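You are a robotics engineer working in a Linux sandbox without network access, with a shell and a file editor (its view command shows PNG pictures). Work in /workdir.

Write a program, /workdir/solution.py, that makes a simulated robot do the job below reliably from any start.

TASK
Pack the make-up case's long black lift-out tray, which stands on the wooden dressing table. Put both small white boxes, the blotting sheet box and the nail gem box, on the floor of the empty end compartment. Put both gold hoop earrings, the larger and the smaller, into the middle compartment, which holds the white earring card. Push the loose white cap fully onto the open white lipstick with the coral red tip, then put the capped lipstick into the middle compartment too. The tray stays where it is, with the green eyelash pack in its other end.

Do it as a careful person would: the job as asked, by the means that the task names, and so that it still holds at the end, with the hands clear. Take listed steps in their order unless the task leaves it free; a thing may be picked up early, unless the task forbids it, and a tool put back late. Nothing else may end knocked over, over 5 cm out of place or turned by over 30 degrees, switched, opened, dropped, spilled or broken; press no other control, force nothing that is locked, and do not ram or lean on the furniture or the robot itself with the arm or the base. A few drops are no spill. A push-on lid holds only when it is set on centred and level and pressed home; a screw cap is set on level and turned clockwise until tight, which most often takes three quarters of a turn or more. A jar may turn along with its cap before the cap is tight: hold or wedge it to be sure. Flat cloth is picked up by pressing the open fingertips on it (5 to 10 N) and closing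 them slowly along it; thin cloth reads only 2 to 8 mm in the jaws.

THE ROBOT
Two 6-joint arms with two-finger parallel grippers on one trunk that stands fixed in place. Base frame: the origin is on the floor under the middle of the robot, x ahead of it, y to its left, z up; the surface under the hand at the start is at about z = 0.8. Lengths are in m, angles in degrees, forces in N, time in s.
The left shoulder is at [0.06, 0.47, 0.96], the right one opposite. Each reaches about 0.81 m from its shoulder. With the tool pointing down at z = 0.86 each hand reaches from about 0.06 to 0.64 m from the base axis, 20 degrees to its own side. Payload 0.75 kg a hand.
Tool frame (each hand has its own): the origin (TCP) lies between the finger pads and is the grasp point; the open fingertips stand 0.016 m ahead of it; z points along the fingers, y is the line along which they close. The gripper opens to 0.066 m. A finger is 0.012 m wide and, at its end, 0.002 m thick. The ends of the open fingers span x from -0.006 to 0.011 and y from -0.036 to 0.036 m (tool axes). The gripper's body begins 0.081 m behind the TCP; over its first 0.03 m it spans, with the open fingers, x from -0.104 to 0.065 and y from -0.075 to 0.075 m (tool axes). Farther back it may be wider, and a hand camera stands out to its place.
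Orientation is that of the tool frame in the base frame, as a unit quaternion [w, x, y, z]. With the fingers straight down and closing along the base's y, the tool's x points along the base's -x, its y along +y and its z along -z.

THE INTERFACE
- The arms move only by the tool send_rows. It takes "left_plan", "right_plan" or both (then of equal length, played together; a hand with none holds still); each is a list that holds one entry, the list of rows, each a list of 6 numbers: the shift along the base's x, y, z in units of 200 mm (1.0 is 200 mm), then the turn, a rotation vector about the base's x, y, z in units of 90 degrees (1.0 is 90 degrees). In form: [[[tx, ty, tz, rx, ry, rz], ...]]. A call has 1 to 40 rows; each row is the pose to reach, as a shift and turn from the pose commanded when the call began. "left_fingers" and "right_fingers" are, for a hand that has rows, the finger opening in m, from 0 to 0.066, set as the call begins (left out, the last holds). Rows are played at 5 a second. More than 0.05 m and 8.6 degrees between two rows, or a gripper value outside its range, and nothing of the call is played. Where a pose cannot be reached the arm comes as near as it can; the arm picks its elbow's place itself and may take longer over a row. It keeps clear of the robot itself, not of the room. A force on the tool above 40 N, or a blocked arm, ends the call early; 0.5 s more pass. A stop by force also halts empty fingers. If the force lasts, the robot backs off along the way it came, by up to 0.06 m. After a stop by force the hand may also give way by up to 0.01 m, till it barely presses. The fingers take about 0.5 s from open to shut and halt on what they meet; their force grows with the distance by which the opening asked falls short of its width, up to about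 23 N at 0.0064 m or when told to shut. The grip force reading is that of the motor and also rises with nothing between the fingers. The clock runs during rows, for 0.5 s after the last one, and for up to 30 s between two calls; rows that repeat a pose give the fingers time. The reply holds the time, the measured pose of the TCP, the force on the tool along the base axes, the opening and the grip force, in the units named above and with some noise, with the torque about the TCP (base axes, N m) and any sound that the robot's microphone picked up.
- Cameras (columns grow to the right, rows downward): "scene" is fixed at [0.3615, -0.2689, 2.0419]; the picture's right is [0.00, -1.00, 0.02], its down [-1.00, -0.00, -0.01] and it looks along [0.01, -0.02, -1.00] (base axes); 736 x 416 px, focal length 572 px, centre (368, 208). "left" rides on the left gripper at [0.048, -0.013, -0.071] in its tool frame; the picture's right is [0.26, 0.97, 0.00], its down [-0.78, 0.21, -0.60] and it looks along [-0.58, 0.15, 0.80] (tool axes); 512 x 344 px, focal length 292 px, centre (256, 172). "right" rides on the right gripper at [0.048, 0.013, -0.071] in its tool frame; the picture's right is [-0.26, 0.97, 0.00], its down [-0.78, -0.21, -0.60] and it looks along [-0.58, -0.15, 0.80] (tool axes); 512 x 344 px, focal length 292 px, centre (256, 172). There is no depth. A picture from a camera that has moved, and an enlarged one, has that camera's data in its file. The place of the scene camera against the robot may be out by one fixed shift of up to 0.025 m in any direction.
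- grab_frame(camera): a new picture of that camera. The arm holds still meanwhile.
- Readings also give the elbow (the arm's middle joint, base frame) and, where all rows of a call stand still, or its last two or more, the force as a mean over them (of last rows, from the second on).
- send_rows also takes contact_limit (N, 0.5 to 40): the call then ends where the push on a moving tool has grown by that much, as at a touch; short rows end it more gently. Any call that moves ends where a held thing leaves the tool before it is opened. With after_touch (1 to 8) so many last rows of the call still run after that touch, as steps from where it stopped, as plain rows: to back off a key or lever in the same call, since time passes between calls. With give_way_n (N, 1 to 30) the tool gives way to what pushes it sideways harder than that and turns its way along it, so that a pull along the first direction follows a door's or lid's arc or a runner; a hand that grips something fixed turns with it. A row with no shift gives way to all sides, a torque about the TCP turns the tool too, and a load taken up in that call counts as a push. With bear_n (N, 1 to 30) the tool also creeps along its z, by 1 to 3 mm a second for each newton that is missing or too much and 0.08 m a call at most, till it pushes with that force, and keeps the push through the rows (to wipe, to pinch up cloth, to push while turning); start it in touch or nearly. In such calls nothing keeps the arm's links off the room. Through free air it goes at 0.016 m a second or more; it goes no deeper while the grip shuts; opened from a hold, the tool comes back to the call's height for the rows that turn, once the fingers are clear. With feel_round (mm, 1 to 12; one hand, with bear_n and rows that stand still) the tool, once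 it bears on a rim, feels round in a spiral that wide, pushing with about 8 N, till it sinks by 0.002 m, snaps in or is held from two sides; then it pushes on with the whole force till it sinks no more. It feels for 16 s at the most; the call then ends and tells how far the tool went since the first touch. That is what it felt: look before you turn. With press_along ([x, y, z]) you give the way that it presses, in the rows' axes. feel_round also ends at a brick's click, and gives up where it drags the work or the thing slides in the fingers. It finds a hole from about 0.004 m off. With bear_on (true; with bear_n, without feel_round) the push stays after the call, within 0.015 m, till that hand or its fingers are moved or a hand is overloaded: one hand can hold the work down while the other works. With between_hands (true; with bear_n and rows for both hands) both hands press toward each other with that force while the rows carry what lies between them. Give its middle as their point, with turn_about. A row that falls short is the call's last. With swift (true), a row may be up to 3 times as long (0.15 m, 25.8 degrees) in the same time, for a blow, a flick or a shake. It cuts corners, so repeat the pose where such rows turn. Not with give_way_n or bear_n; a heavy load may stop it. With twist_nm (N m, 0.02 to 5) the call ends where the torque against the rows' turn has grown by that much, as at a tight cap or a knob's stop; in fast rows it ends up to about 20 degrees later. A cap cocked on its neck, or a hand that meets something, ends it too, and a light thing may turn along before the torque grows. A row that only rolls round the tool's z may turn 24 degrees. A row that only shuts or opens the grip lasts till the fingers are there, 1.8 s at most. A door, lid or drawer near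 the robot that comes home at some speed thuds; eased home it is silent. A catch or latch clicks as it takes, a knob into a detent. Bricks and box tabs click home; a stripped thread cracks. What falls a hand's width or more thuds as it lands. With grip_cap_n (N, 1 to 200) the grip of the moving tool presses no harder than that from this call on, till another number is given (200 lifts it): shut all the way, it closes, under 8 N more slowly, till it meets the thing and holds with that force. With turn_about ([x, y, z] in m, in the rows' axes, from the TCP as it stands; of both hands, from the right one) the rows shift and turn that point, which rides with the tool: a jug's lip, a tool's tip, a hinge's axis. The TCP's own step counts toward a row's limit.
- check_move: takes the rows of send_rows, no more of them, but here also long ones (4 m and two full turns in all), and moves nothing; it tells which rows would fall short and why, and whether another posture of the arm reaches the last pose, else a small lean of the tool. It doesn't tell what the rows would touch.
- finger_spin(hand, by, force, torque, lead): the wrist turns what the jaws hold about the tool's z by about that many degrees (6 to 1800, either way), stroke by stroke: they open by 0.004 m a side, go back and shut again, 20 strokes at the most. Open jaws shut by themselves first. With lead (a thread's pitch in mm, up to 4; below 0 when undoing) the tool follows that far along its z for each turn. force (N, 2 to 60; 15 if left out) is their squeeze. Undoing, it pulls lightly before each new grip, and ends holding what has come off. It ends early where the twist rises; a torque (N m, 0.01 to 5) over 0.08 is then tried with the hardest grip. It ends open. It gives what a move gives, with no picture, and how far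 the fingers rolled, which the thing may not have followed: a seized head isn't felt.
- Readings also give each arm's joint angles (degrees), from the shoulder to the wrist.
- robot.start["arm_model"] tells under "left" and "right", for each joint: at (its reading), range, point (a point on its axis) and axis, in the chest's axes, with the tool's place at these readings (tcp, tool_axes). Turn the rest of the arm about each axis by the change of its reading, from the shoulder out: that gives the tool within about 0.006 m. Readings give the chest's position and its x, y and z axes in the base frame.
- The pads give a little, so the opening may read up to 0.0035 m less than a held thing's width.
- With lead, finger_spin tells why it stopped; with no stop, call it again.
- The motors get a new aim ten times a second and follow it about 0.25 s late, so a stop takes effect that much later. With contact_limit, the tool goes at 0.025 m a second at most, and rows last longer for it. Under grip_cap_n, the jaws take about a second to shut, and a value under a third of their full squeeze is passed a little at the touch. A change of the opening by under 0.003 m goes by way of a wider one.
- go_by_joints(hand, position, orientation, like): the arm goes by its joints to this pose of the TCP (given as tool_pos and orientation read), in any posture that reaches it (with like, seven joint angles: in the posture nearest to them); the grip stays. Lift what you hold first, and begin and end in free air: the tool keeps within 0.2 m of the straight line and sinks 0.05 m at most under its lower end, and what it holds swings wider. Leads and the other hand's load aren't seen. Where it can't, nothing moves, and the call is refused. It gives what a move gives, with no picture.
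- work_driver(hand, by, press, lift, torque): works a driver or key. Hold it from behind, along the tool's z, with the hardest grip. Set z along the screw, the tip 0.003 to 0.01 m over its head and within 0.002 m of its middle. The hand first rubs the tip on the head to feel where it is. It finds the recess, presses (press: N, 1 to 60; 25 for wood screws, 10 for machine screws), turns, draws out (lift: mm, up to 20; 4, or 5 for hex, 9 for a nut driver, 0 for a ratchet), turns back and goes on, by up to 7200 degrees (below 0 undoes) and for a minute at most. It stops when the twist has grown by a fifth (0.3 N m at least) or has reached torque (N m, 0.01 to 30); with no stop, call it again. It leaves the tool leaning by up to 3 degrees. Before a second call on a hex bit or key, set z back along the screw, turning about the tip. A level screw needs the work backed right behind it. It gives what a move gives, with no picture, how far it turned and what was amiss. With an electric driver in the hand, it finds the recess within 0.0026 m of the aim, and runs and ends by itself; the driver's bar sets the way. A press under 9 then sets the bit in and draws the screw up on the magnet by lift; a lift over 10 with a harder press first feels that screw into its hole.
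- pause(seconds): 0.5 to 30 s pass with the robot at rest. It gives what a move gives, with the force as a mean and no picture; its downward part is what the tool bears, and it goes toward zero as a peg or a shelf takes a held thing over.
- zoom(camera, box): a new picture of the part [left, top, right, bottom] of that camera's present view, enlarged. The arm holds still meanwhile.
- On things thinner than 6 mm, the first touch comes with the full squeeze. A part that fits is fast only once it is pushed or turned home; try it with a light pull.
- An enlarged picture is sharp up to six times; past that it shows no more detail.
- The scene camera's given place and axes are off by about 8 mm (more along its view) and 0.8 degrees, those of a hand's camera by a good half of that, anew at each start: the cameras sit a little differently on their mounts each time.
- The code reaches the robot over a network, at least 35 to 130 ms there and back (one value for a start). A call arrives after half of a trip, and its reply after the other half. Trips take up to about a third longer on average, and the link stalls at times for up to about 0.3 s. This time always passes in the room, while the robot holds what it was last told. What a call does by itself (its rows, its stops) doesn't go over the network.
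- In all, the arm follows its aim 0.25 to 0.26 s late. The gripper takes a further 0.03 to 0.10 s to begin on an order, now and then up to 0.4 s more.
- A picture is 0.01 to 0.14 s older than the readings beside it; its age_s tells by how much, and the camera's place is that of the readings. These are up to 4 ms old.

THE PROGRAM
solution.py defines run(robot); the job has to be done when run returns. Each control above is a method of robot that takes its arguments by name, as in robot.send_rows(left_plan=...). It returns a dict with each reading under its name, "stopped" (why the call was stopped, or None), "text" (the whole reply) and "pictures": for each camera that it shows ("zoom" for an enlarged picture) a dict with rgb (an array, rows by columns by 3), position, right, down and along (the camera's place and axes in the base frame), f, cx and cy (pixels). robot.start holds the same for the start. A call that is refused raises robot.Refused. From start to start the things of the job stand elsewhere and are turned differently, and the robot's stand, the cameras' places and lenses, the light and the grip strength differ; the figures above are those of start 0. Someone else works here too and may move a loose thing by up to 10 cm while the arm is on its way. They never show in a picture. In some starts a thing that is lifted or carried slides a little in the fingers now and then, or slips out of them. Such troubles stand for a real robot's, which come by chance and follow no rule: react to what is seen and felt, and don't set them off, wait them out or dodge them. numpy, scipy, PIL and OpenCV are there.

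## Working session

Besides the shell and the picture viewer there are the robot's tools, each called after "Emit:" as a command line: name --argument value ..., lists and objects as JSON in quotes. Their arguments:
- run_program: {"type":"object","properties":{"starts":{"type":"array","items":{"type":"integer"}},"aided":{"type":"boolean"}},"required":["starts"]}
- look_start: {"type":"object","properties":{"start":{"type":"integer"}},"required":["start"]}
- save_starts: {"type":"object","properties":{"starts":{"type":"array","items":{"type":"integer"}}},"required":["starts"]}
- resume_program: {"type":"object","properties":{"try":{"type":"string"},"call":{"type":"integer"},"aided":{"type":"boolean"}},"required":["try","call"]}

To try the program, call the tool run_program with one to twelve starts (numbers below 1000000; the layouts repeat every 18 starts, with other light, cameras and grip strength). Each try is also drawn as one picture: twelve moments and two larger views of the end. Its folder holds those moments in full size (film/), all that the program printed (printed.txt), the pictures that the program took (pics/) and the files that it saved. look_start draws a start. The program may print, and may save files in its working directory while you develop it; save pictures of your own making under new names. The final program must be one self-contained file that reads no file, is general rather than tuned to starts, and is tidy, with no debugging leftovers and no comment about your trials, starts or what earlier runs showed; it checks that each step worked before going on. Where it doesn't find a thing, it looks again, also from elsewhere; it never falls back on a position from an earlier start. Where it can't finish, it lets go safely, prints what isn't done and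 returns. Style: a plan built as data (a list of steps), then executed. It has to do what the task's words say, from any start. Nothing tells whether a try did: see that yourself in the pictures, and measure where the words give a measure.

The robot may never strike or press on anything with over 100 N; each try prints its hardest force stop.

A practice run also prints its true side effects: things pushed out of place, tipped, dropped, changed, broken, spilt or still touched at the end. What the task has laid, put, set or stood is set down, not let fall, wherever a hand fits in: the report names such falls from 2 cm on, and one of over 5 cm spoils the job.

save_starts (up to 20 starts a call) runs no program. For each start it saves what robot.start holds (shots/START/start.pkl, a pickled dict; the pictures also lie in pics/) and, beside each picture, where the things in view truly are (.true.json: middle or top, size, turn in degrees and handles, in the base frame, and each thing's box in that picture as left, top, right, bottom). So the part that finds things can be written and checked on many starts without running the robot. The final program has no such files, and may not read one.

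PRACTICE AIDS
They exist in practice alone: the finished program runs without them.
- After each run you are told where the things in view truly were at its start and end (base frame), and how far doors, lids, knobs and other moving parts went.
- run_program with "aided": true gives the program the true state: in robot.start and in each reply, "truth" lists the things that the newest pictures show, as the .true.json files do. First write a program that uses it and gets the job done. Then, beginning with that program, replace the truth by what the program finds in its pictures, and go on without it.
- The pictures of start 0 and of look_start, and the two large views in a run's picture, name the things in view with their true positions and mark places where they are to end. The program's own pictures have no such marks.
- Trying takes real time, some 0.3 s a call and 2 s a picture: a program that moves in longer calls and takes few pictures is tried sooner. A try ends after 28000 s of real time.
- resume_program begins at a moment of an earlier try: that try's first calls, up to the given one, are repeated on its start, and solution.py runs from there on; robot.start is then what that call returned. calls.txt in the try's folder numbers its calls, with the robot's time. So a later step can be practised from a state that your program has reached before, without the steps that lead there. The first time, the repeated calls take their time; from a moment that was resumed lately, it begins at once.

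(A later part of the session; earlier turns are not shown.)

```bash
cd /workdir/dev; cat p1_kin.py p2_arm.py
```

```text
"""Pack the make-up tray: two boxes, two hoop earrings and the capped lipstick.

The arms' readings are off by some millimetres and degrees, so each arm first calibrates
itself on the earring card and on its own fingertips. Things are found by fitting their known
shapes to the pictures. The job is the list PLAN at the end of this file; each of its steps is
checked by eye before the next one begins.

Lengths are in m and angles in radians, unless a name or a comment says otherwise. A pose is
a 4 x 4 matrix. The pose of a hand has the tool's axes and lies between the fingertips.
"""
import functools
import itertools
from collections import Counter
from contextlib import suppress
from dataclasses import dataclass, field, replace

import cv2
import numpy as np
from scipy.optimize import differential_evolution
from scipy.spatial.transform import Rotation

DEG = np.pi / 180

# ----------------------------------------------------------------------------- measures

TABLE = 0.8
TRAY_OUTER = np.array([0.356, 0.143])
TRAY_INNER = np.array([0.347, 0.134])
TRAY_HEIGHT = 0.052
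FLOOR_LEVEL = 0.003
FLOOR = TABLE + FLOOR_LEVEL
TRIM_HEIGHT = 0.005
COMPARTMENT = np.array([0.108, 0.134])
COMPARTMENT_PITCH = 0.119
END, MIDDLE = -COMPARTMENT_PITCH, 0.0    # along the tray, whose x axis points to the eyelashes
CASE = np.array([0.38, 0.278, 0.455])
CASE_FRAME = 0.022
CARD = np.array([0.056, 0.066, 0.001])
BOX = np.array([0.074, 0.05, 0.022])
HOOP_RADIUS, HOOP_WIRE = 0.0282, 0.0026
CAP_RADIUS, CAP_HEIGHT = 0.0106, 0.0466
BASE_RADIUS, BASE_HEIGHT = 0.0106, 0.0265
SLEEVE_RADIUS, SLEEVE_TOP = 0.0075, 0.0457
BULLET_RADIUS, BULLET_SHOULDER, BULLET_TOP = 0.0059, 0.0583, 0.067

OPEN = 0.066
FULL_SQUEEZE, CARTON_SQUEEZE = 200, 17   # N
TIP = np.array([0.0025, 0.0, 0.016])     # the middle of the fingertips, in the tool frame
FINGER_WIDTH, FINGER_END = 0.012, 0.0015
FINGER_FLARE, FINGER_TAPER = 0.36, 0.42  # growth of half width and thickness with the length


class Trouble(Exception):
    """A step did not go as planned."""


# ----------------------------------------------------------------------------- poses

def turn(axis, angle):
    """Poses turned about the axis 0, 1 or 2."""
    angle = np.asarray(angle, float)
    pose = np.tile(np.eye(4), angle.shape + (1, 1))
    i, j = (axis + 1) % 3, (axis + 2) % 3
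    pose[..., i, i] = pose[..., j, j] = np.cos(angle)
    pose[..., j, i], pose[..., i, j] = np.sin(angle), -np.sin(angle)
    return pose


def shift(x=0.0, y=0.0, z=0.0):
    """Poses that are only shifted."""
    offset = np.stack(np.broadcast_arrays(x, y, z), -1)
    pose = np.tile(np.eye(4), offset.shape[:-1] + (1, 1))
    pose[..., :3, 3] = offset
    return pose


def twist(motion):
    """Poses for shifts followed by rotation vectors."""
    motion = np.array(motion, float)
    pose = shift(*np.moveaxis(motion[..., :3], -1, 0))
    pose[..., :3, :3] = Rotation.from_rotvec(motion[..., 3:]).as_matrix()
    return pose


def inverse(pose):
    return np.linalg.inv(pose)


def transform(pose, points):
    return points @ np.swapaxes(pose[..., :3, :3], -1, -2) + pose[..., None, :3, 3]


def place_of(pose):
    return pose[..., :3, 3]


def yaw_of(pose):
    return np.arctan2(pose[1, 0], pose[0, 0])


def upright(pose, height):
    """The level pose at this height that is nearest to a pose."""
    return shift(*pose[:2, 3], height) @ turn(2, yaw_of(pose))


def difference(a, b):
    """The shifts and rotation vectors that lead from pose a to poses b, in the base's axes."""
    spin = Rotation.from_matrix(b[..., :3, :3] @ a[:3, :3].T).as_rotvec()
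    return np.concatenate([place_of(b) - place_of(a), spin], -1)


def untwist(pose):
    return difference(np.eye(4), pose)


def lean_of(pose):
    """The angle between the z axis and the vertical line."""
    return np.arccos(np.minimum(np.abs(pose[..., 2, 2]), 1))


def products(*batches):
    """All products of one pose from each batch."""
    poses = np.eye(4)[None]
    for batch in batches:
        poses = (poses[:, None] @ np.reshape(batch, (1, -1, 4, 4))).reshape(-1, 4, 4)
    return poses


def grid(*values):
    """All combinations of the values, as one flat array for each."""
    return [v.ravel() for v in np.meshgrid(*values, indexing="ij")]


def norm(vectors):
    return np.linalg.norm(vectors, axis=-1)


def nearest(places, clouds):
    """The distance from each place to the nearest point in any of the clouds."""
    points = np.concatenate([np.zeros((0, 3)), *clouds])
    return norm(places[:, None] - points).min(1, initial=np.inf)


DOWN = turn(1, np.pi)
YAWS = turn(2, np.arange(24) * 15 * DEG)


# ----------------------------------------------------------------------------- arm geometry

class Chain:
    """Waist, shoulder, elbow, forearm roll, wrist pitch and wrist roll of one arm."""

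    LOW = np.array([-120, -65, 20, -75, 15, -165]) * DEG
    HIGH = np.array([120, 76, 150, 75, 120, 165]) * DEG

    def __init__(self, model, chest):
        points = np.array(model["point"])
        self.shoulder = points[1] + chest
        self.upper = norm(points[3] - points[1])
        self.fore = norm(points[5] - points[3])
        self.to_tip = shift(*TIP) @ shift(z=norm(np.array(model["tcp"]) - points[5]))

    def frames(self, q):
        """The poses of shoulder, elbow, wrist and hand."""
        shoulder = shift(*self.shoulder) @ turn(2, q[..., 0]) @ turn(1, q[..., 1])
        elbow = shoulder @ shift(z=self.upper) @ turn(1, q[..., 2]) @ turn(2, q[..., 3])
        wrist = elbow @ shift(z=self.fore) @ turn(1, q[..., 4])
        return shoulder, elbow, wrist, wrist @ turn(2, q[..., 5]) @ self.to_tip

    def pose(self, q):
        return self.frames(q)[-1]

    def joints(self, pose):
        """The joint angles for poses of the hand; a pose too far away gives a straight arm."""
        x, y, z = np.moveaxis(place_of(pose @ inverse(self.to_tip)) - self.shoulder, -1, 0)
        out = np.hypot(x, y)
        cosine = (out**2 + z**2 - self.upper**2 - self.fore**2) / (2 * self.upper * self.fore)
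        elbow = np.arccos(np.clip(cosine, -1, 1))
        shoulder = np.arctan2(out, z) - np.arctan2(self.fore * np.sin(elbow),
                                                   self.upper + self.fore * np.cos(elbow))
        waist = np.arctan2(y, x)
        rest = turn(1, -shoulder - elbow) @ turn(2, -waist) @ pose
        return np.stack([waist, shoulder, elbow,
                         np.arctan2(rest[..., 1, 2], rest[..., 0, 2]),
                         np.arccos(np.clip(rest[..., 2, 2], -1, 1)),
                         np.arctan2(rest[..., 2, 1], -rest[..., 2, 0])], -1)

    def allows(self, q):
        return np.all((q > self.LOW) & (q < self.HIGH), axis=-1)

    def load(self, q):
        """The torque of the arm's own weight on each joint, as a share of its usual largest."""
        shoulder, elbow, wrist, hand = self.frames(q)
        hand_mass = transform(hand, np.array([[-0.02, 0, -0.13]]))[0]
        fore_mass = (place_of(elbow) + place_of(wrist)) / 2

        def torque(frame, axis, mass):
            return -np.cross(frame[:3, axis], mass - place_of(frame))[2]

        return np.array([0.0,
                         (torque(shoulder, 1, hand_mass) + torque(shoulder, 1, fore_mass)) / 0.9,
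                         (torque(elbow @ turn(2, -q[3]), 1, (hand_mass + fore_mass) / 2)) / 0.25,
                         torque(elbow, 2, hand_mass) / 0.05,
                         torque(wrist, 1, hand_mass) / 0.05,
                         torque(wrist, 2, hand_mass) / 0.02])


def finger_outline(opening, side, lengths):
    """The four edges of a finger, at these lengths from its end, in the hand's frame."""
    d = np.asarray(lengths)[:, None]
    half_width = np.minimum(FINGER_WIDTH / 2 + FINGER_FLARE * d, 0.032)
    thickness = np.minimum(FINGER_END + FINGER_TAPER * d, 0.026)
    x = half_width * [1, 1, -1, -1]
    y = side * (opening / 2 + thickness * [1, 0, 0, 1] + 0.09 * d * [0, 1, 1, 0])
    return np.stack(np.broadcast_arrays(x, y, -d), -1).reshape(-1, 3)


def hand_spheres(opening):
    """Centres and radii that cover the fingers, their rail, the cameras and the wrist."""
    lengths = np.r_[np.arange(0, 0.066, 0.005), 0.075, 0.09]
    parts = [(finger_outline(opening, side, lengths), 0.0) for side in (1, -1)]
    parts += [
        (np.stack(grid([-0.018, 0.013], np.linspace(-0.063, 0.063, 7), [-0.105]), -1), 0.017),
        (np.stack(grid([0.05], [-0.013, 0.013], [-0.1]), -1), 0.016),
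        (np.stack(grid([-0.097, -0.06], [-0.01, 0.01], [-0.13]), -1), 0.028),
        (np.stack(grid([-0.005], [0.0], [-0.15, -0.18, -0.215]), -1), 0.042),
    ]
    return (np.concatenate([centres for centres, _ in parts]),
            np.concatenate([np.full(len(centres), radius) for centres, radius in parts]))


TIGHT_BERTH, WIDE_BERTH = (0.0, 0.008), (0.006, 0.02)


@dataclass
class Block:
    """An obstacle: a cuboid round a pose, with the least and the wanted distance from it."""
    pose: np.ndarray
    size: np.ndarray
    berth: tuple = WIDE_BERTH

    def distance(self, points):
        outside = np.abs((points - place_of(self.pose)) @ self.pose[:3, :3]) - self.size / 2
        return norm(np.maximum(outside, 0)) + np.minimum(outside.max(-1), 0)

    def cuts(self, eye, points):
        """Whether the block lies between the eye and each point."""
        eye, points = ((p - place_of(self.pose)) @ self.pose[:3, :3] for p in (eye, points))
        shares = [(side * self.size / 2 - eye) / (points - eye + 1e-12) for side in (1, -1)]
        enter, leave = np.minimum(*shares).max(-1), np.maximum(*shares).min(-1)
        return (enter < leave) & (enter < 0.99) & (leave > 0)


def room(chain, q, opening, blocks, cargo=None):
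    """For each posture its room: 0 at the least distance from a block, 1 at the wanted one."""
    def share(gap, berth):
        return (gap - berth[0]) / (berth[1] - berth[0])

    _, elbow, wrist, hand = chain.frames(q)
    centres, radii = hand_spheres(opening)
    if cargo is not None:
        centres, radii = np.r_[centres, cargo], np.r_[radii, np.zeros(len(cargo))]
    shares = np.linspace(0, 0.85, 6)[:, None]
    forearm = place_of(elbow)[:, None] * (1 - shares) + place_of(wrist)[:, None] * shares
    points = np.concatenate([transform(hand, centres), forearm], 1)
    radii = np.r_[radii, np.full(len(shares), 0.035)]
    least = share(np.where(radii > 0, points[..., 2] - radii - TABLE, np.inf).min(1), WIDE_BERTH)
    for block in blocks:
        near = block.distance(place_of(hand)) < (0.55 if block.size[2] > 0.1 else 0.17)
        if near.any():
            gap = (block.distance(points[near]) - radii).min(1)
            least[near] = np.minimum(least[near], share(gap, block.berth))
    return least


def strain(chain, poses, opening, blocks, lift=0.0, cargo=None):
    """How awkward it is to come down by `lift` to each pose; infinite where it can't be done."""
    q, above = chain.joints(poses), chain.joints(shift(z=lift) @ poses)
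    cost = np.full(len(poses), np.inf)
    usable = chain.allows(q) & chain.allows(above) & (np.abs(q - above).max(-1) < 1.0)
    if usable.any():
        q, above = q[usable], above[usable]
        free = room(chain, q, opening, blocks, cargo)
        cost[usable] = (np.where(free < 0, np.inf, 4 * np.maximum(1 - free, 0) ** 2)
                        + (lean_of(poses[usable]) / (25 * DEG)) ** 2
                        + (np.maximum(38 * DEG - above[:, 2], 0) / (14 * DEG)) ** 2
                        + (np.maximum(35 * DEG - q[:, 4], 0) / (15 * DEG)) ** 2
                        + (q[:, 3] / (70 * DEG)) ** 2
                        + 0.3 * (q[:, 5] / (150 * DEG)) ** 2)
    return cost


# ----------------------------------------------------------------------------- estimation

class Filter:
    """A Kalman filter whose state has named parts: arms, the scene camera and things.

    A measurement is a pose that was fitted with the prediction and its doubt as the prior.
    `predict` gives that prediction from the parts with the given names.
    """

    def __init__(self):
        self.parts, self.state, self.covariance = {}, np.zeros(0), np.zeros((0, 0))

    def __getitem__(self, name):
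        return self.state[self.parts[name]]

    def restart(self, name, deviations):
        if name not in self.parts:
            self.parts[name] = len(self.state) + np.arange(len(deviations))
            self.state = np.pad(self.state, (0, len(deviations)))
            self.covariance = np.pad(self.covariance, (0, len(deviations)))
        part = self.parts[name]
        self.state[part] = self.covariance[part] = self.covariance[:, part] = 0
        self.loosen(name, deviations)

    def loosen(self, name, deviations):
        self.covariance[self.parts[name], self.parts[name]] += np.square(deviations)

    def slope(self, predict, names):
        """How the predicted pose moves, in its own axes, with each number of the state."""
        back, slope = inverse(predict()), np.zeros((6, len(self.state)))
        for index in np.concatenate([self.parts[name] for name in names]):
            self.state[index] += 1e-5
            slope[:, index] = untwist(back @ predict()) / 1e-5
            self.state[index] -= 1e-5
        return slope

    def doubt(self, predict, names, noise):
        slope = self.slope(predict, names)
        return slope @ self.covariance @ slope.T + noise

    def update(self, predict, names, noise, pose, covariance):
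        before = self.state
        for _ in range(3):
            slope = self.slope(predict, names)
            gain = self.covariance @ slope.T @ inverse(slope @ self.covariance @ slope.T + noise)
            surprise = untwist(inverse(predict()) @ pose) + slope @ (self.state - before)
            self.state = before + gain @ surprise
        keep = np.eye(len(before)) - gain @ slope
        self.covariance = keep @ self.covariance @ keep.T + gain @ (noise + covariance) @ gain.T


# ----------------------------------------------------------------------------- moving

class Arm:
    """One arm. Poses are true ones; postures are the joint angles as they are read.

    Its errors are an offset and a sag for each joint, a height, and its camera's shift and turn.
    Friction lets each joint trail its aim by up to its play; its slack is the share of that
    by which it trails now. The aims allow for it, and the play is learnt as joints turn back.
    """

    ERRORS = np.r_[np.full(6, 1.8 * DEG), np.full(6, 0.5 * DEG), 0.002,
                   np.full(3, 0.005), np.full(3, 0.5 * DEG)]
    PLAY = np.array([0.18, 0.1, 0.42, 0.25, 0.25, 0.18]) * DEG
    PLAY_BY_LOAD = np.array([0, 1.1, 0, 0, 0, 0]) * DEG
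    SAG_BY_LOAD = np.array([0, 1.4, 0, 0, 0, 0]) * DEG
    STILL = np.array([0.02, 0.04, 0.04, 0.06, 0.06, 0.15]) * DEG
    STIFFNESS = np.array([43, 265, 280, 10, 37, 10])    # N m / rad
    ROW_UNITS = np.array([0.2, 0.2, 0.2, 90 * DEG, 90 * DEG, 90 * DEG])
    ROW_SHIFT, ROW_TURN = 0.047, 8.2 * DEG
    STAGE = 0.012
    TOUCH = 0.002    # how far the aim may lie below a hand that is held up

    def __init__(self, robot, side, estimate):
        self.robot, self.side, self.estimate = robot, side, estimate
        estimate.restart(side, self.ERRORS)
        self.chain = Chain(robot.start["arm_model"][side], np.array(robot.start["chest position"]))
        self.friction, self.slack, self.sounds = np.ones(6), np.zeros(6), ""
        self.read(robot.start)
        self.first_picture = robot.start["pictures"][side]
        self.given_mount = inverse(self.chain.pose(self.q)) @ camera_pose(self.first_picture)
        self.calibrated = False
        self.held, self.hold = None, None

    def read(self, reply):
        tool, quaternion = shift(*reply[self.side + "_tool_pos"]), reply[self.side + "_orientation"]
        tool[:3, :3] = Rotation.from_quat(np.roll(quaternion, -1)).as_matrix()
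        self.q = self.chain.joints(tool @ shift(*TIP))
        self.opening = reply[self.side + "_opening"]
        self.sounds += reply.get("heard") or ""
        self.reply = reply

    def pose(self, q=None):
        q = self.q if q is None else q
        errors = self.estimate[self.side]
        bent = q + errors[:6] + errors[6:12] * self.chain.load(q)
        return shift(z=errors[12]) @ self.chain.pose(bent)

    def posture(self, pose):
        errors = self.estimate[self.side]
        q = self.chain.joints(shift(z=-errors[12]) @ pose) - errors[:6]
        return q - errors[6:12] * self.chain.load(q)

    def mount(self):
        """The camera's pose in the hand."""
        return self.given_mount @ twist(self.estimate[self.side][13:])

    def send(self, rows, **options):
        options[self.side + "_plan"] = [(np.array(rows) / self.ROW_UNITS).tolist()]
        try:
            self.read(self.robot.send_rows(**options))
        except self.robot.Refused as refusal:
            raise Trouble(f"a move was refused ({refusal})") from refusal

    def set_fingers(self, opening, squeeze=FULL_SQUEEZE):
        before = self.q
        self.send(np.zeros((1, 6)), grip_cap_n=squeeze, **{self.side + "_fingers": float(opening)})
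        self.slack = np.clip(self.slack - (self.q - before) / self.play(before), -1, 1)

    def play(self, q):
        return self.friction * (self.PLAY + self.PLAY_BY_LOAD * np.abs(self.chain.load(q)))

    def aim(self, q, slack):
        return q + slack * self.play(q) - self.SAG_BY_LOAD * self.chain.load(q)

    def stations(self, postures):
        """The postures without their slightest changes, each with the slack that it leaves."""
        stations = [(self.q, self.slack)]
        for posture in postures:
            q, slack = stations[-1]
            moving = np.abs(posture - q) > self.STILL
            stations.append((np.where(moving, posture, q),
                             np.where(moving, np.sign(posture - q), slack)))
        return stations

    def paced(self, motions, pace):
        """Rows along the motions that begin and end gently."""
        motions = np.r_[np.zeros((1, 6)), motions]
        steps = np.diff(motions, axis=0)
        lengths = np.maximum(norm(steps[:, :3]) / self.ROW_SHIFT,
                             norm(steps[:, 3:]) / self.ROW_TURN)
        way = np.r_[0, np.cumsum(lengths + 1e-9)]
        shares = np.r_[0.5, np.ones(max(0, int(np.ceil(way[-1] / pace - 1.25)))), 0.5, 0.25]
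        marks = np.cumsum(shares) / shares.sum() * way[-1]
        return np.stack([np.interp(marks, way, column) for column in motions.T], -1)

    def learn_play(self, before, q, slack):
        pushed, short = q != before, (q - self.q) / self.play(q)
        if np.abs(q - before).max() < 5 * DEG:
            turned_back = pushed & (self.slack * slack < 0)
            growth = 1 + 0.15 * turned_back * short * slack
            self.friction = np.clip(self.friction * growth, 0.7, 1.7)
            stuck = pushed & ((self.q - before) * slack < 0.3 * np.abs(q - before))
            slack = np.where(pushed, np.where(stuck, 0.85, 1) * slack,
                             np.clip(slack + short, -1, 1))
        self.slack = slack

    def follow(self, postures, pace=1.0):
        """Move through the postures."""
        while len(postures):
            before, stations = self.q, self.stations(postures)
            tools = self.chain.pose(np.array([self.aim(*s) for s in stations])) @ shift(*-TIP)
            motions = difference(tools[0], tools[1:])
            count = max(1, np.logical_and.accumulate(norm(motions[:, 3:]) < 150 * DEG).sum())
            while len(rows := self.paced(motions[:count], pace)) > 40:
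                count, pace = (count * 3 // 4, pace) if count > 1 else (1, pace * 1.3)
            self.send(rows)
            if self.reply["stopped"]:
                self.slack = np.zeros(6)
                raise Trouble(self.reply["stopped"])
            self.learn_play(before, *stations[count])
            postures = postures[count:]

    def line(self, start, end, spacing=0.02):
        """Postures that lead the fingertips straight from one posture to another."""
        ends = place_of(self.chain.pose(np.array([start, end])))
        count = 1 + int(max(norm(ends[1] - ends[0]) / spacing, np.abs(end - start).max() / 0.15))
        poses = self.chain.pose(np.linspace(start, end, count + 1)[1:])
        poses[:, :3, 3] = np.linspace(*ends, count + 1)[1:]
        return self.chain.joints(poses)

    def slide(self, pose, pace=0.5):
        """Go straight to a pose nearby."""
        postures = self.line(self.q, self.posture(pose), 0.005)
        if np.abs(np.diff(np.r_[[self.q], postures], axis=0)).max() > 0.5:
            raise Trouble("the wrist would have to swing round")
        self.follow(postures, pace)

    def rise(self, height):
        self.slide(shift(z=height) @ self.pose())

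    def lower(self, pose):
        """Go down in short stages till there or held up. Gives the height that is left."""
        left = self.pose()[2, 3] - pose[2, 3]
        for height in np.linspace(left, 0, 2 + int(abs(left) / self.STAGE))[1:]:
            self.slide(shift(z=height) @ pose, 0.3)
            left = self.pose()[2, 3] - pose[2, 3]
            if left - height > self.STAGE / 2:
                break
        if (leaning := left - height - self.TOUCH) > 0.001:
            self.send(np.outer([0.5, 1], [0, 0, leaning, 0, 0, 0]))
        return left

    def press(self, force):
        """Push straight down with about this force in N, and ease off again."""
        nudged = self.chain.pose(self.q + 1e-4 * np.eye(6))
        rises = (nudged - self.chain.pose(self.q))[:, 2, 3] / 1e-4
        forces = np.interp(np.arange(15), [0, 5, 10, 14], [0, force, force, 0])
        tools = self.chain.pose(self.q - np.outer(forces, rises / self.STIFFNESS)) @ shift(*-TIP)
        self.send(difference(tools[0], tools[1:]))

    def settle(self, pose, within=0.001, height_within=0.002, rounds=5):
        """Correct the hand's miss of a pose till it is small, with as few joints as will do."""
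        for _ in range(rounds):
            miss = difference(self.pose(), pose)
            if abs(miss[2]) > height_within or norm(miss[:2]) > 0.003 or norm(miss[3:]) > 1.2 * DEG:
                self.slide(pose)
            elif norm(miss[:2]) > within:
                wrist = np.eye(6)[3:5]
                slopes = place_of(self.chain.pose(self.q + 1e-4 * wrist) - self.chain.pose(self.q))
                turns = np.linalg.lstsq(slopes[:, :2].T / 1e-4, miss[:2], rcond=0.2)[0]
                self.follow([self.q + 0.9 * turns @ wrist])
            else:
                return

    def retreats(self, q):
        """Postures with the hand drawn up, back and aside from a posture."""
        pose, waist = self.chain.pose(q), shift(*self.chain.shoulder)
        reach = place_of(pose)[:2] - self.chain.shoulder[:2]
        back = -np.r_[np.outer([0, 0.07, 0.15, 0.25], reach / norm(reach)), [[0.05, 0], [0.1, 0]]]
        rise = max(0.01, TABLE + 0.11 - self.pose(q)[2, 3])
        swings = waist @ turn(2, np.array([0, -14, 14]) * DEG) @ inverse(waist)
        postures = self.chain.joints(products(swings, shift(*back.T, rise), pose))
        return [q] + list(postures[self.chain.allows(postures)])

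    def route(self, goal, blocks, cargo):
        """The best of many ways to a posture that keeps clear of the blocks.

        A load is kept over the table: if possible, no nearer to its edge than at either end.
        """
        def cost(way):
            ahead = self.chain.pose(way)[:, 0, 3]
            overhang = ahead[[0, -1]].min() - ahead.min() if self.held else 0
            return norm(np.diff(way, axis=0)).sum() + 30 * overhang

        @functools.cache
        def leg(start, end):
            postures = self.line(np.array(start), np.array(end))
            smooth = np.abs(np.diff(np.r_[[start], postures], axis=0)).max() < 0.4
            free = room(self.chain, postures, self.opening, blocks, cargo).min()
            return postures, free if smooth else -np.inf

        ends = np.array([self.q, goal])
        wanted = min(1, room(self.chain, ends, self.opening, blocks, cargo).min())
        ways = [np.array([self.q, first, last, goal])
                for first in self.retreats(self.q) for last in self.retreats(goal)]
        best, most = None, min(0, wanted - 0.15)
        for way in sorted(ways, key=cost):
            legs = [leg(tuple(a), tuple(b)) for a, b in zip(way, way[1:]) if (a != b).any()]
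            free = min(free for _, free in legs)
            if free > most:
                best, most = np.concatenate([postures for postures, _ in legs]), free
            if most > wanted - 0.05:
                break
        if best is None:
            raise Trouble("there is no free way for the arm")
        return best

    def travel(self, pose, blocks):
        cargo = transform(self.hold, self.held.shape.vertices) if self.held else None
        self.follow(self.route(self.posture(pose), blocks, cargo))


def camera_pose(data):
    """The pose that is given with a picture."""
    pose = shift(*data["position"])
    axes = np.stack([data["right"], data["down"], data["along"]], 1)
    pose[:3, :3] = Rotation.from_matrix(axes).as_matrix()
    return pose


def shot(robot, camera, box=None):
    """The data of a new picture, or of the enlarged part of one."""
    if box is None:
        return robot.grab_frame(camera=camera)["pictures"][camera]
    return robot.zoom(camera=camera, box=[int(round(edge)) for edge in box])["pictures"]["zoom"]
```

```bash
cd /workdir/dev; cat p4_world.py
```

```text
# ----------------------------------------------------------------------------- things

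class Thing:
    """A thing on the table. Its part of the estimate is how far it is from its anchor.

    It counts as fallen from when it slips out of a hand till it has been set down in the tray.
    """

    def __init__(self, name, shape, estimate):
        self.name, self.shape, self.estimate = name, shape, estimate
        self.anchor, self.fallen = None, False
        estimate.restart(name, np.zeros(6))

    @property
    def known(self):
        return self.anchor is not None

    def pose(self):
        return self.anchor @ twist(self.estimate[self.name])

    def place(self):
        return place_of(self.pose())

    def block(self, berth=WIDE_BERTH):
        size = self.shape.size
        return Block(self.pose() @ shift(z=size[2] / 2), size, berth)

    def assume(self, pose, doubt, level=True):
        """Take it to be at this pose, give or take a length; if level, its height is sure."""
        self.anchor = pose
        self.estimate.restart(self.name, np.zeros(6))
        self.loosen(doubt, level)

    def loosen(self, doubt, level=True):
        angle = min(doubt / self.shape.size[0], 0.2)
        free = [True, True, not level, not level, not level, len(self.shape.yaws) > 1]
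        self.estimate.loosen(self.name, np.repeat([doubt, angle], 3) * free)

    def observe(self, picture, least=0.55, guess=None):
        """Find it near its place and learn from that. Tells whether it is there."""
        def predict():
            return picture.seen_from(self.pose())

        names, slop, width = (picture.camera, self.name), self.shape.slop, self.shape.size[1]
        to_eye = np.r_[place_of(inverse(predict())), 0, 0, 0] * 2 * slop / width
        noise = np.diag(np.repeat([slop, slop / width], 3) ** 2) + np.outer(to_eye, to_eye)
        spread = np.linalg.cholesky(self.estimate.doubt(predict, names, noise))
        if guess is None:
            sighting = picture.track(self.shape, self.pose(), spread)
        else:
            start = np.linalg.solve(spread, untwist(inverse(self.pose()) @ guess))
            sighting = picture.fit(self.shape, self.pose(), spread, start)
        if sighting.quality > least:
            self.estimate.update(predict, names, noise, picture.seen_from(sighting.pose),
                                 sighting.covariance)
        return sighting.quality > least

    def adopt(self, picture, sighting, foot):
        """Take it to be what was sighted, wherever it was before."""
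        self.assume(upright(sighting.pose, foot), 0.06)
        self.observe(picture, 0.3, sighting.pose)


def tray_walls(tray):
    """The four walls and the two dividers."""
    (length, width), wall = TRAY_OUTER, (TRAY_OUTER[1] - TRAY_INNER[1]) / 2
    walls = [(0, (width - wall) / 2, length, wall), ((length - wall) / 2, 0, wall, width),
             (COMPARTMENT_PITCH / 2, 0, wall, width)]
    return [Block(tray @ shift(side * x, side * y, TRAY_HEIGHT / 2), np.r_[size, TRAY_HEIGHT],
                  TIGHT_BERTH)
            for x, y, *size in walls for side in (1, -1)]


# ----------------------------------------------------------------------------- looking

PLATFORM = Block(shift(-0.05, 0, 0.7), np.array([0.5, 1.2, 0.27]))
CLUTTER = Block(shift(0.6, 0, TABLE), np.array([0.8, 3, 0.156]), (0.004, 0.01))
TABLE_CORNERS = np.array([[0.2, -0.95], [0.74, 0.95]])
SCENE_ERRORS = np.r_[0.015, 0.015, 0.02, np.full(3, 0.8 * DEG)]
LEANS = np.array([-24, -12, 0, 12, 24]) * DEG


def views(place, distances, leans=LEANS):
    """Poses of a hand whose camera sees a place between the fingers and beyond them."""
    distances = np.asarray(distances)
    return products(shift(*place), YAWS, turn(0, leans[::2]), DOWN @ turn(1, leans),
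                    shift(0.4 * distances - 0.008, 0, -distances))


class Workplace:
    """What is known of the table, and the looking that keeps it up to date."""

    def __init__(self, robot):
        self.robot, self.estimate = robot, Filter()
        self.estimate.restart("scene", SCENE_ERRORS)
        self.arms = [Arm(robot, side, self.estimate) for side in ("left", "right")]
        self.tray = Thing("tray", TRAY_SHAPE, self.estimate)
        self.card = Thing("earring card", CARD_SHAPE, self.estimate)
        self.things = {name: Thing(name, shape, self.estimate) for name, shape in [
            ("first box", BOX_SHAPE), ("second box", BOX_SHAPE), ("first hoop", HOOP_SHAPE),
            ("second hoop", HOOP_SHAPE), ("cap", CAP_SHAPE), ("lipstick", LIPSTICK_SHAPE)]}
        self.overview, self.tiles, self.case = None, [], None
        self.parked, self.surveyed = set(), False

    @property
    def ready_arms(self):
        return [arm for arm in self.arms if arm.calibrated]

    def case_block(self):
        return Block(self.case, CASE, (0.01, 0.035))

    def furniture(self):
        """The robot's platform, the case, and the bottles and lamps at the back on either side."""
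        if self.case is None:
            return [PLATFORM]
        return [PLATFORM, self.case_block()] + [
            Block(self.case @ shift(0.1, side * 0.82, -CASE[2] / 2), np.array([0.4, 0.8, 0.4]))
            for side in (1, -1)]

    def obstacles(self, *but):
        """All that a hand has to keep clear of near the table, but for these things."""
        things = [thing.block(TIGHT_BERTH if thing.shape is BOX_SHAPE else WIDE_BERTH)
                  for thing in self.things.values()
                  if thing.known and thing not in but and thing.shape.size[2] > 0.01]
        return self.furniture() + tray_walls(self.tray.pose()) + things

    def travel(self, arm, pose):
        """Move an arm above the things on the table, with the other one out of the way."""
        for other in self.arms:
            if other is not arm:
                self.park(other)
        self.parked.discard(arm)
        self.surveyed = False
        arm.travel(pose, self.furniture() + [CLUTTER])

    def park(self, arm):
        if arm not in self.parked:
            if self.case is None and arm.pose()[0, 3] > 0.25:
                arm.slide(shift(0.25 - arm.pose()[0, 3]) @ arm.pose(), 1.0)
            side = np.sign(arm.chain.shoulder[1])
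            arm.travel(shift(0.085, side * 0.2, 1.03) @ turn(2, -side * 60 * DEG) @ DOWN,
                       self.furniture() + [CLUTTER])
            self.parked.add(arm)

    def scene_picture(self, box=None):
        data = shot(self.robot, "scene", box)
        return Picture("scene", data, lambda: camera_pose(data) @ twist(self.estimate["scene"]))

    def hand_picture(self, arm, data, q=None, past_load=True):
        """A hand's picture in which the fingers, their load and what is hidden are ignored."""
        q = arm.q if q is None else q
        picture = Picture(arm.side, data, lambda: arm.pose(q) @ arm.mount(),
                          0.002 if arm.calibrated else 0.015)
        for side in (1, -1):
            picture.hide(arm.pose(q), finger_body(arm.opening, side, [0, 0.06]))
        if arm.held and past_load:
            picture.hide(arm.pose(q) @ arm.hold, arm.held.shape.vertices)
        if self.case is not None:
            picture.blocks.append(self.case_block())
        if self.tray.known:
            picture.blocks += tray_walls(self.tray.pose() @ shift(z=-TRIM_HEIGHT / 2))
        return picture

    def look(self, arm, closely_at=None):
        """A new picture of a hand; enlarged round a place, if one is given."""
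        box = None
        if closely_at is not None:
            view = self.hand_picture(arm, arm.first_picture)
            middle = view.pixels(transform(inverse(view.locate()), np.array([closely_at])))[0]
            corner = np.clip(middle - view.size / 4, 0, view.size / 2)
            box = np.r_[corner, corner + view.size / 2]
        return self.hand_picture(arm, shot(self.robot, arm.side, box))

    def view_costs(self, arm, poses, points, shun=()):
        """How poorly each pose suits for seeing the points afresh."""
        costs = strain(arm.chain, poses, OPEN, self.furniture() + [CLUTTER])
        usable = np.isfinite(costs)
        if usable.any():
            q, view = arm.chain.joints(poses[usable]), self.hand_picture(arm, arm.first_picture)
            hidden = 1 - view.shows(points, poses[usable] @ arm.mount()).mean(1)
            novelty = np.min([norm((q - other) * [1.5, 1.5, 1.5, 1, 1, 0.4]) for other in shun]
                             or [0], 0)
            way = np.abs(q - arm.q).max(1)
            costs[usable] = 0.4 * costs[usable] + 6 * hidden + 0.2 * way - novelty
        return costs

    def go_and_see(self, arms, poses, points, shun=()):
        """Bring the best of these hands to its best pose for seeing the points. Gives its arm."""
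        costs = np.array([self.view_costs(arm, poses, points, shun) for arm in arms])
        which, best = np.unravel_index(costs.argmin(), costs.shape)
        if np.isinf(costs[which, best]):
            raise Trouble("no hand can get there to look")
        self.travel(arms[which], poses[best])
        return arms[which]

    def top_views(self, compartment, distances):
        """Poses of a hand above a compartment, and the points round its floor."""
        middle = self.tray.pose() @ shift(compartment)
        aside = shift(*grid([-0.03, 0, 0.03], [-0.03, 0, 0.03]))
        return (products(middle, aside, views(np.zeros(3), distances)),
                transform(middle, rectangle(COMPARTMENT * 0.95, FLOOR_LEVEL, 2)))

    def survey(self):
        """Take the scene camera's pictures with the arms out of the way."""
        if not self.surveyed:
            for arm in self.arms:
                self.park(arm)
            self.overview = self.scene_picture()
            size = self.overview.size
            self.tiles = [self.scene_picture(np.r_[corner, corner + size * 9 / 16])
                          for corner in np.stack(grid([0, 7 / 16], [0, 7 / 16]), -1) * size]
            self.surveyed = True
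            self.place_case()

    def place_case(self):
        self.case, covered = self.overview.find_case()
        if covered < 0.2:
            self.surveyed = False
            raise Trouble("the make-up case, which the arms must avoid, can't be made out")
        for picture in [self.overview] + self.tiles:
            picture.blocks = [self.case_block()]

    def find_tray(self):
        """Find the tray, and which way round it stands."""
        self.survey()
        picture = self.overview
        for y in (0, -0.3, 0.3, -0.5, 0.5, None):
            sightings = picture.find(TRAY_SHAPE, *TABLE_CORNERS)
            if sightings and sightings[0].quality > 0.55:
                break
            if y is None:
                raise Trouble("the tray can't be found")
            place = np.array([0.36, y, TABLE])
            picture = self.look(self.go_and_see(self.arms, views(place, [0.25]), place[None]))
        sighting = sightings[0]
        ends = sighting.pose @ turn(2, [0, np.pi])
        floor = np.stack(grid(COMPARTMENT_PITCH + np.linspace(-0.035, 0.035, 8),
                              np.linspace(-0.055, 0.055, 12), [0.02]), -1)
        greens = picture.tint_at(-PINK, transform(ends, floor))
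        greens = np.nan_to_num(greens, nan=np.nanmedian(greens) + 0.3)
        sighting.pose = ends[greens.mean(1).argmax()]
        self.tray.adopt(picture, sighting, TABLE)

    def calibrate(self, arm):
        """Learn an arm's errors from the earring card and from its own fingers.

        Where the pictures don't agree, all that they taught is forgotten and it begins anew.
        """
        estimate, shun = self.estimate, []
        for _ in range(2):
            before = estimate.state.copy(), estimate.covariance.copy(), self.card.anchor
            shots = self.study_card(arm, shun)
            arm.calibrated = bool(shots) and self.study_fingers(arm, [data for data, _ in shots])
            if arm.calibrated:
                for data, q in shots:
                    self.tray.observe(self.hand_picture(arm, data, q), 0.65)
                self.place_case()
                return
            estimate.state, estimate.covariance, self.card.anchor = before
        raise Trouble(f"the {arm.side} arm can't be calibrated")

    def study_card(self, arm, shun):
        """See the card from all sides. Gives the pictures with their postures, if they agree."""
        shots, seen = [], 0
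        while seen < 8:
            if len(shots) - seen > 3:
                return []
            poses, points = self.top_views(MIDDLE, [0.2])
            if seen:
                poses = views(self.card.place(), [0.12, 0.17])
                points = transform(self.card.pose(), rectangle(CARD * 1.2, 0.002, 2))
            self.go_and_see([arm], poses, points, shun)
            shun.append(arm.q)
            shots.append((shot(self.robot, arm.side), arm.q))
            picture = self.hand_picture(arm, *shots[-1])
            if self.card.known:
                seen += self.card.observe(picture, 0.75)
                continue
            picture.blocks, middle = [], self.tray.place()[:2]
            found = picture.find(CARD_SHAPE, middle - 0.09, middle + 0.09, FLOOR)
            if found and found[0].quality > 0.9:
                self.card.adopt(picture, found[0], FLOOR)
                seen += 1
        return shots

    def study_fingers(self, arm, shots):
        """Fit the fingers to the brightest of many pictures, in which only they stay dark."""
        def predict():
            return inverse(arm.mount())

        brightest = np.max([data["rgb"] for data in shots + [arm.first_picture]], 0)
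        picture = Picture(arm.side, dict(shots[0], rgb=brightest), arm.mount)
        noise = np.diag(np.repeat([0.0001, 0.1 * DEG], 3) ** 2)
        spread = np.linalg.cholesky(self.estimate.doubt(predict, [arm.side], noise))
        best = max((picture.track(fingers_shape(arm.opening), np.eye(4), widening * spread)
                    for widening in (1, 1.5, 2, 3)), key=lambda sighting: sighting.quality)
        if best.quality > 0.8:
            self.estimate.update(predict, [arm.side], noise, picture.seen_from(best.pose),
                                 best.covariance)
        return best.quality > 0.8

    def ground(self, place):
        """The height of the table or of the tray's floor at a place."""
        inside = self.tray.block().distance(np.r_[place[:2], FLOOR]) < 0
        return FLOOR if inside else TABLE

    def twins(self, thing):
        """The other things of its shape whose places are sure."""
        return [other for other in self.things.values() if other is not thing
                and other.shape is thing.shape and other.known and not other.fallen]

    def vacant(self, thing, places):
        """Whether its twin isn't at each place."""
        return nearest(places, [twin.place()[None] for twin in self.twins(thing)]) > 0.008

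    def plausible(self, thing, place):
        """Whether a thing can stand at a place, where neither its twin nor the card is seen."""
        clearance = min(wall.distance(place) for wall in tray_walls(self.tray.pose()))
        left_there = thing.known and norm(thing.place() - place) < 0.05
        on_card = thing.shape is not HOOP_SHAPE and self.card.block().distance(place) < 0.005
        return (clearance > thing.shape.size[1] / 2 - 0.008 and (left_there or not on_card)
                and self.vacant(thing, place[None])[0])

    def sightings(self, thing, picture, low, high, foot=TABLE):
        """What may be the thing in a picture, between two corners."""
        return [sighting for sighting in picture.find(thing.shape, low, high, foot)
                if self.plausible(thing, np.r_[sighting.pose[:2, 3], FLOOR])]

    def spot(self, thing, picture, place, reach):
        """The best sighting of a thing round a place, the nearer the better, or None."""
        found = [sighting for span in (0.015, reach) for sighting in self.sightings(
            thing, picture, place[:2] - span, place[:2] + span, self.ground(place))]
        return max((one for one in found if one.quality > 0.6), default=None,
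                   key=lambda one: one.quality - 3 * norm(place_of(one.pose) - place))

    def leads(self, thing):
        """Places where a thing may be: where the scene camera suggests, then all round."""
        if thing.known or not self.tiles:
            self.survey()
        tried = []
        found = [one for tile in self.tiles for one in self.sightings(thing, tile, *TABLE_CORNERS)]
        for sighting in sorted(found, key=lambda one: -one.quality):
            place = np.r_[sighting.pose[:2, 3], TABLE]
            new = all(norm(place - other) > 0.04 for other in tried)
            if new and sighting.quality > 0.35 and len(tried) < 4:
                tried.append(place)
                yield place
        cells = np.stack(grid(*(np.arange(*ends, 0.03) for ends in TABLE_CORNERS.T), [TABLE]), -1)
        away = norm(cells - (thing.place() if thing.known else self.tray.place()))
        cells = cells[np.argsort(away - 0.5 * ~self.overview.shows(cells)[0])]
        reach = np.min([norm(cells - arm.chain.shoulder) for arm in self.ready_arms], 0)
        free = np.min([block.distance(cells) for block in self.furniture()], 0)
        cells = cells[(reach < 0.7) & (free > 0.03)]
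        for _ in range(16):
            if len(cells):
                yield cells[0]
                cells = cells[norm(cells - cells[0]) > 0.11]

    def look_anew(self, place, shun, distances=(0.12, 0.16)):
        """A picture of a place from a posture unlike the shunned ones, which it then joins."""
        arm = self.go_and_see(self.ready_arms, views(place, distances),
                              place + circle(0.04, 0.01, 8), shun)
        shun.append(arm.q)
        return self.look(arm)

    def search_at(self, thing, places):
        """Look till a thing is seen standing where a lead or a first look put it."""
        shun = []
        for place in places:
            with suppress(Trouble):
                for _ in range(2):
                    picture = self.look_anew(place, shun)
                    if not (sighting := self.spot(thing, picture, place, 0.14)):
                        break
                    expected, place = place, place_of(sighting.pose)
                    if norm(place[:2] - expected[:2]) < 0.025:
                        thing.adopt(picture, sighting, self.ground(place))
                        return True
        return False

    def search_level(self, thing):
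        return thing.known and self.search_at(thing, [thing.place()] * 2)

    def search_tumbled(self, thing):
        """Look from more and more sides for a thing that may lie tilted or on top of another."""
        if not thing.known or thing.shape not in (BOX_SHAPE, HOOP_SHAPE):
            return False
        place, shun, pictures = np.r_[thing.place()[:2], TABLE + 0.02], [], []
        with suppress(Trouble):
            for count in (3, 2, 2):
                for _ in range(count):
                    pictures.append(self.look_anew(place, shun, [0.16]))
                    for twin in self.twins(thing):
                        pictures[-1].hide_outline(twin.shape, twin.pose())
                pose = find_tumbled(pictures, thing.shape, place, lambda at: self.vacant(thing, at))
                spread = np.diag(np.repeat([0.002, 0.05], 3))
                clear = [picture for picture in pictures
                         if picture.fit(thing.shape, pose, spread).quality > 0.75]
                if len(clear) >= 2:
                    thing.assume(pose, 0.003, level=False)
                    return any([thing.observe(picture, guess=pose) for picture in clear])
        return False

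    def search(self, thing):
        """Find a thing with the hands' cameras, first where it was and then everywhere."""
        ways = [self.search_level, self.search_tumbled][::-1 if thing.fallen else 1]
        if not (any(way(thing) for way in ways) or self.search_at(thing, self.leads(thing))):
            raise Trouble(f"the {thing.name} can't be found")
```

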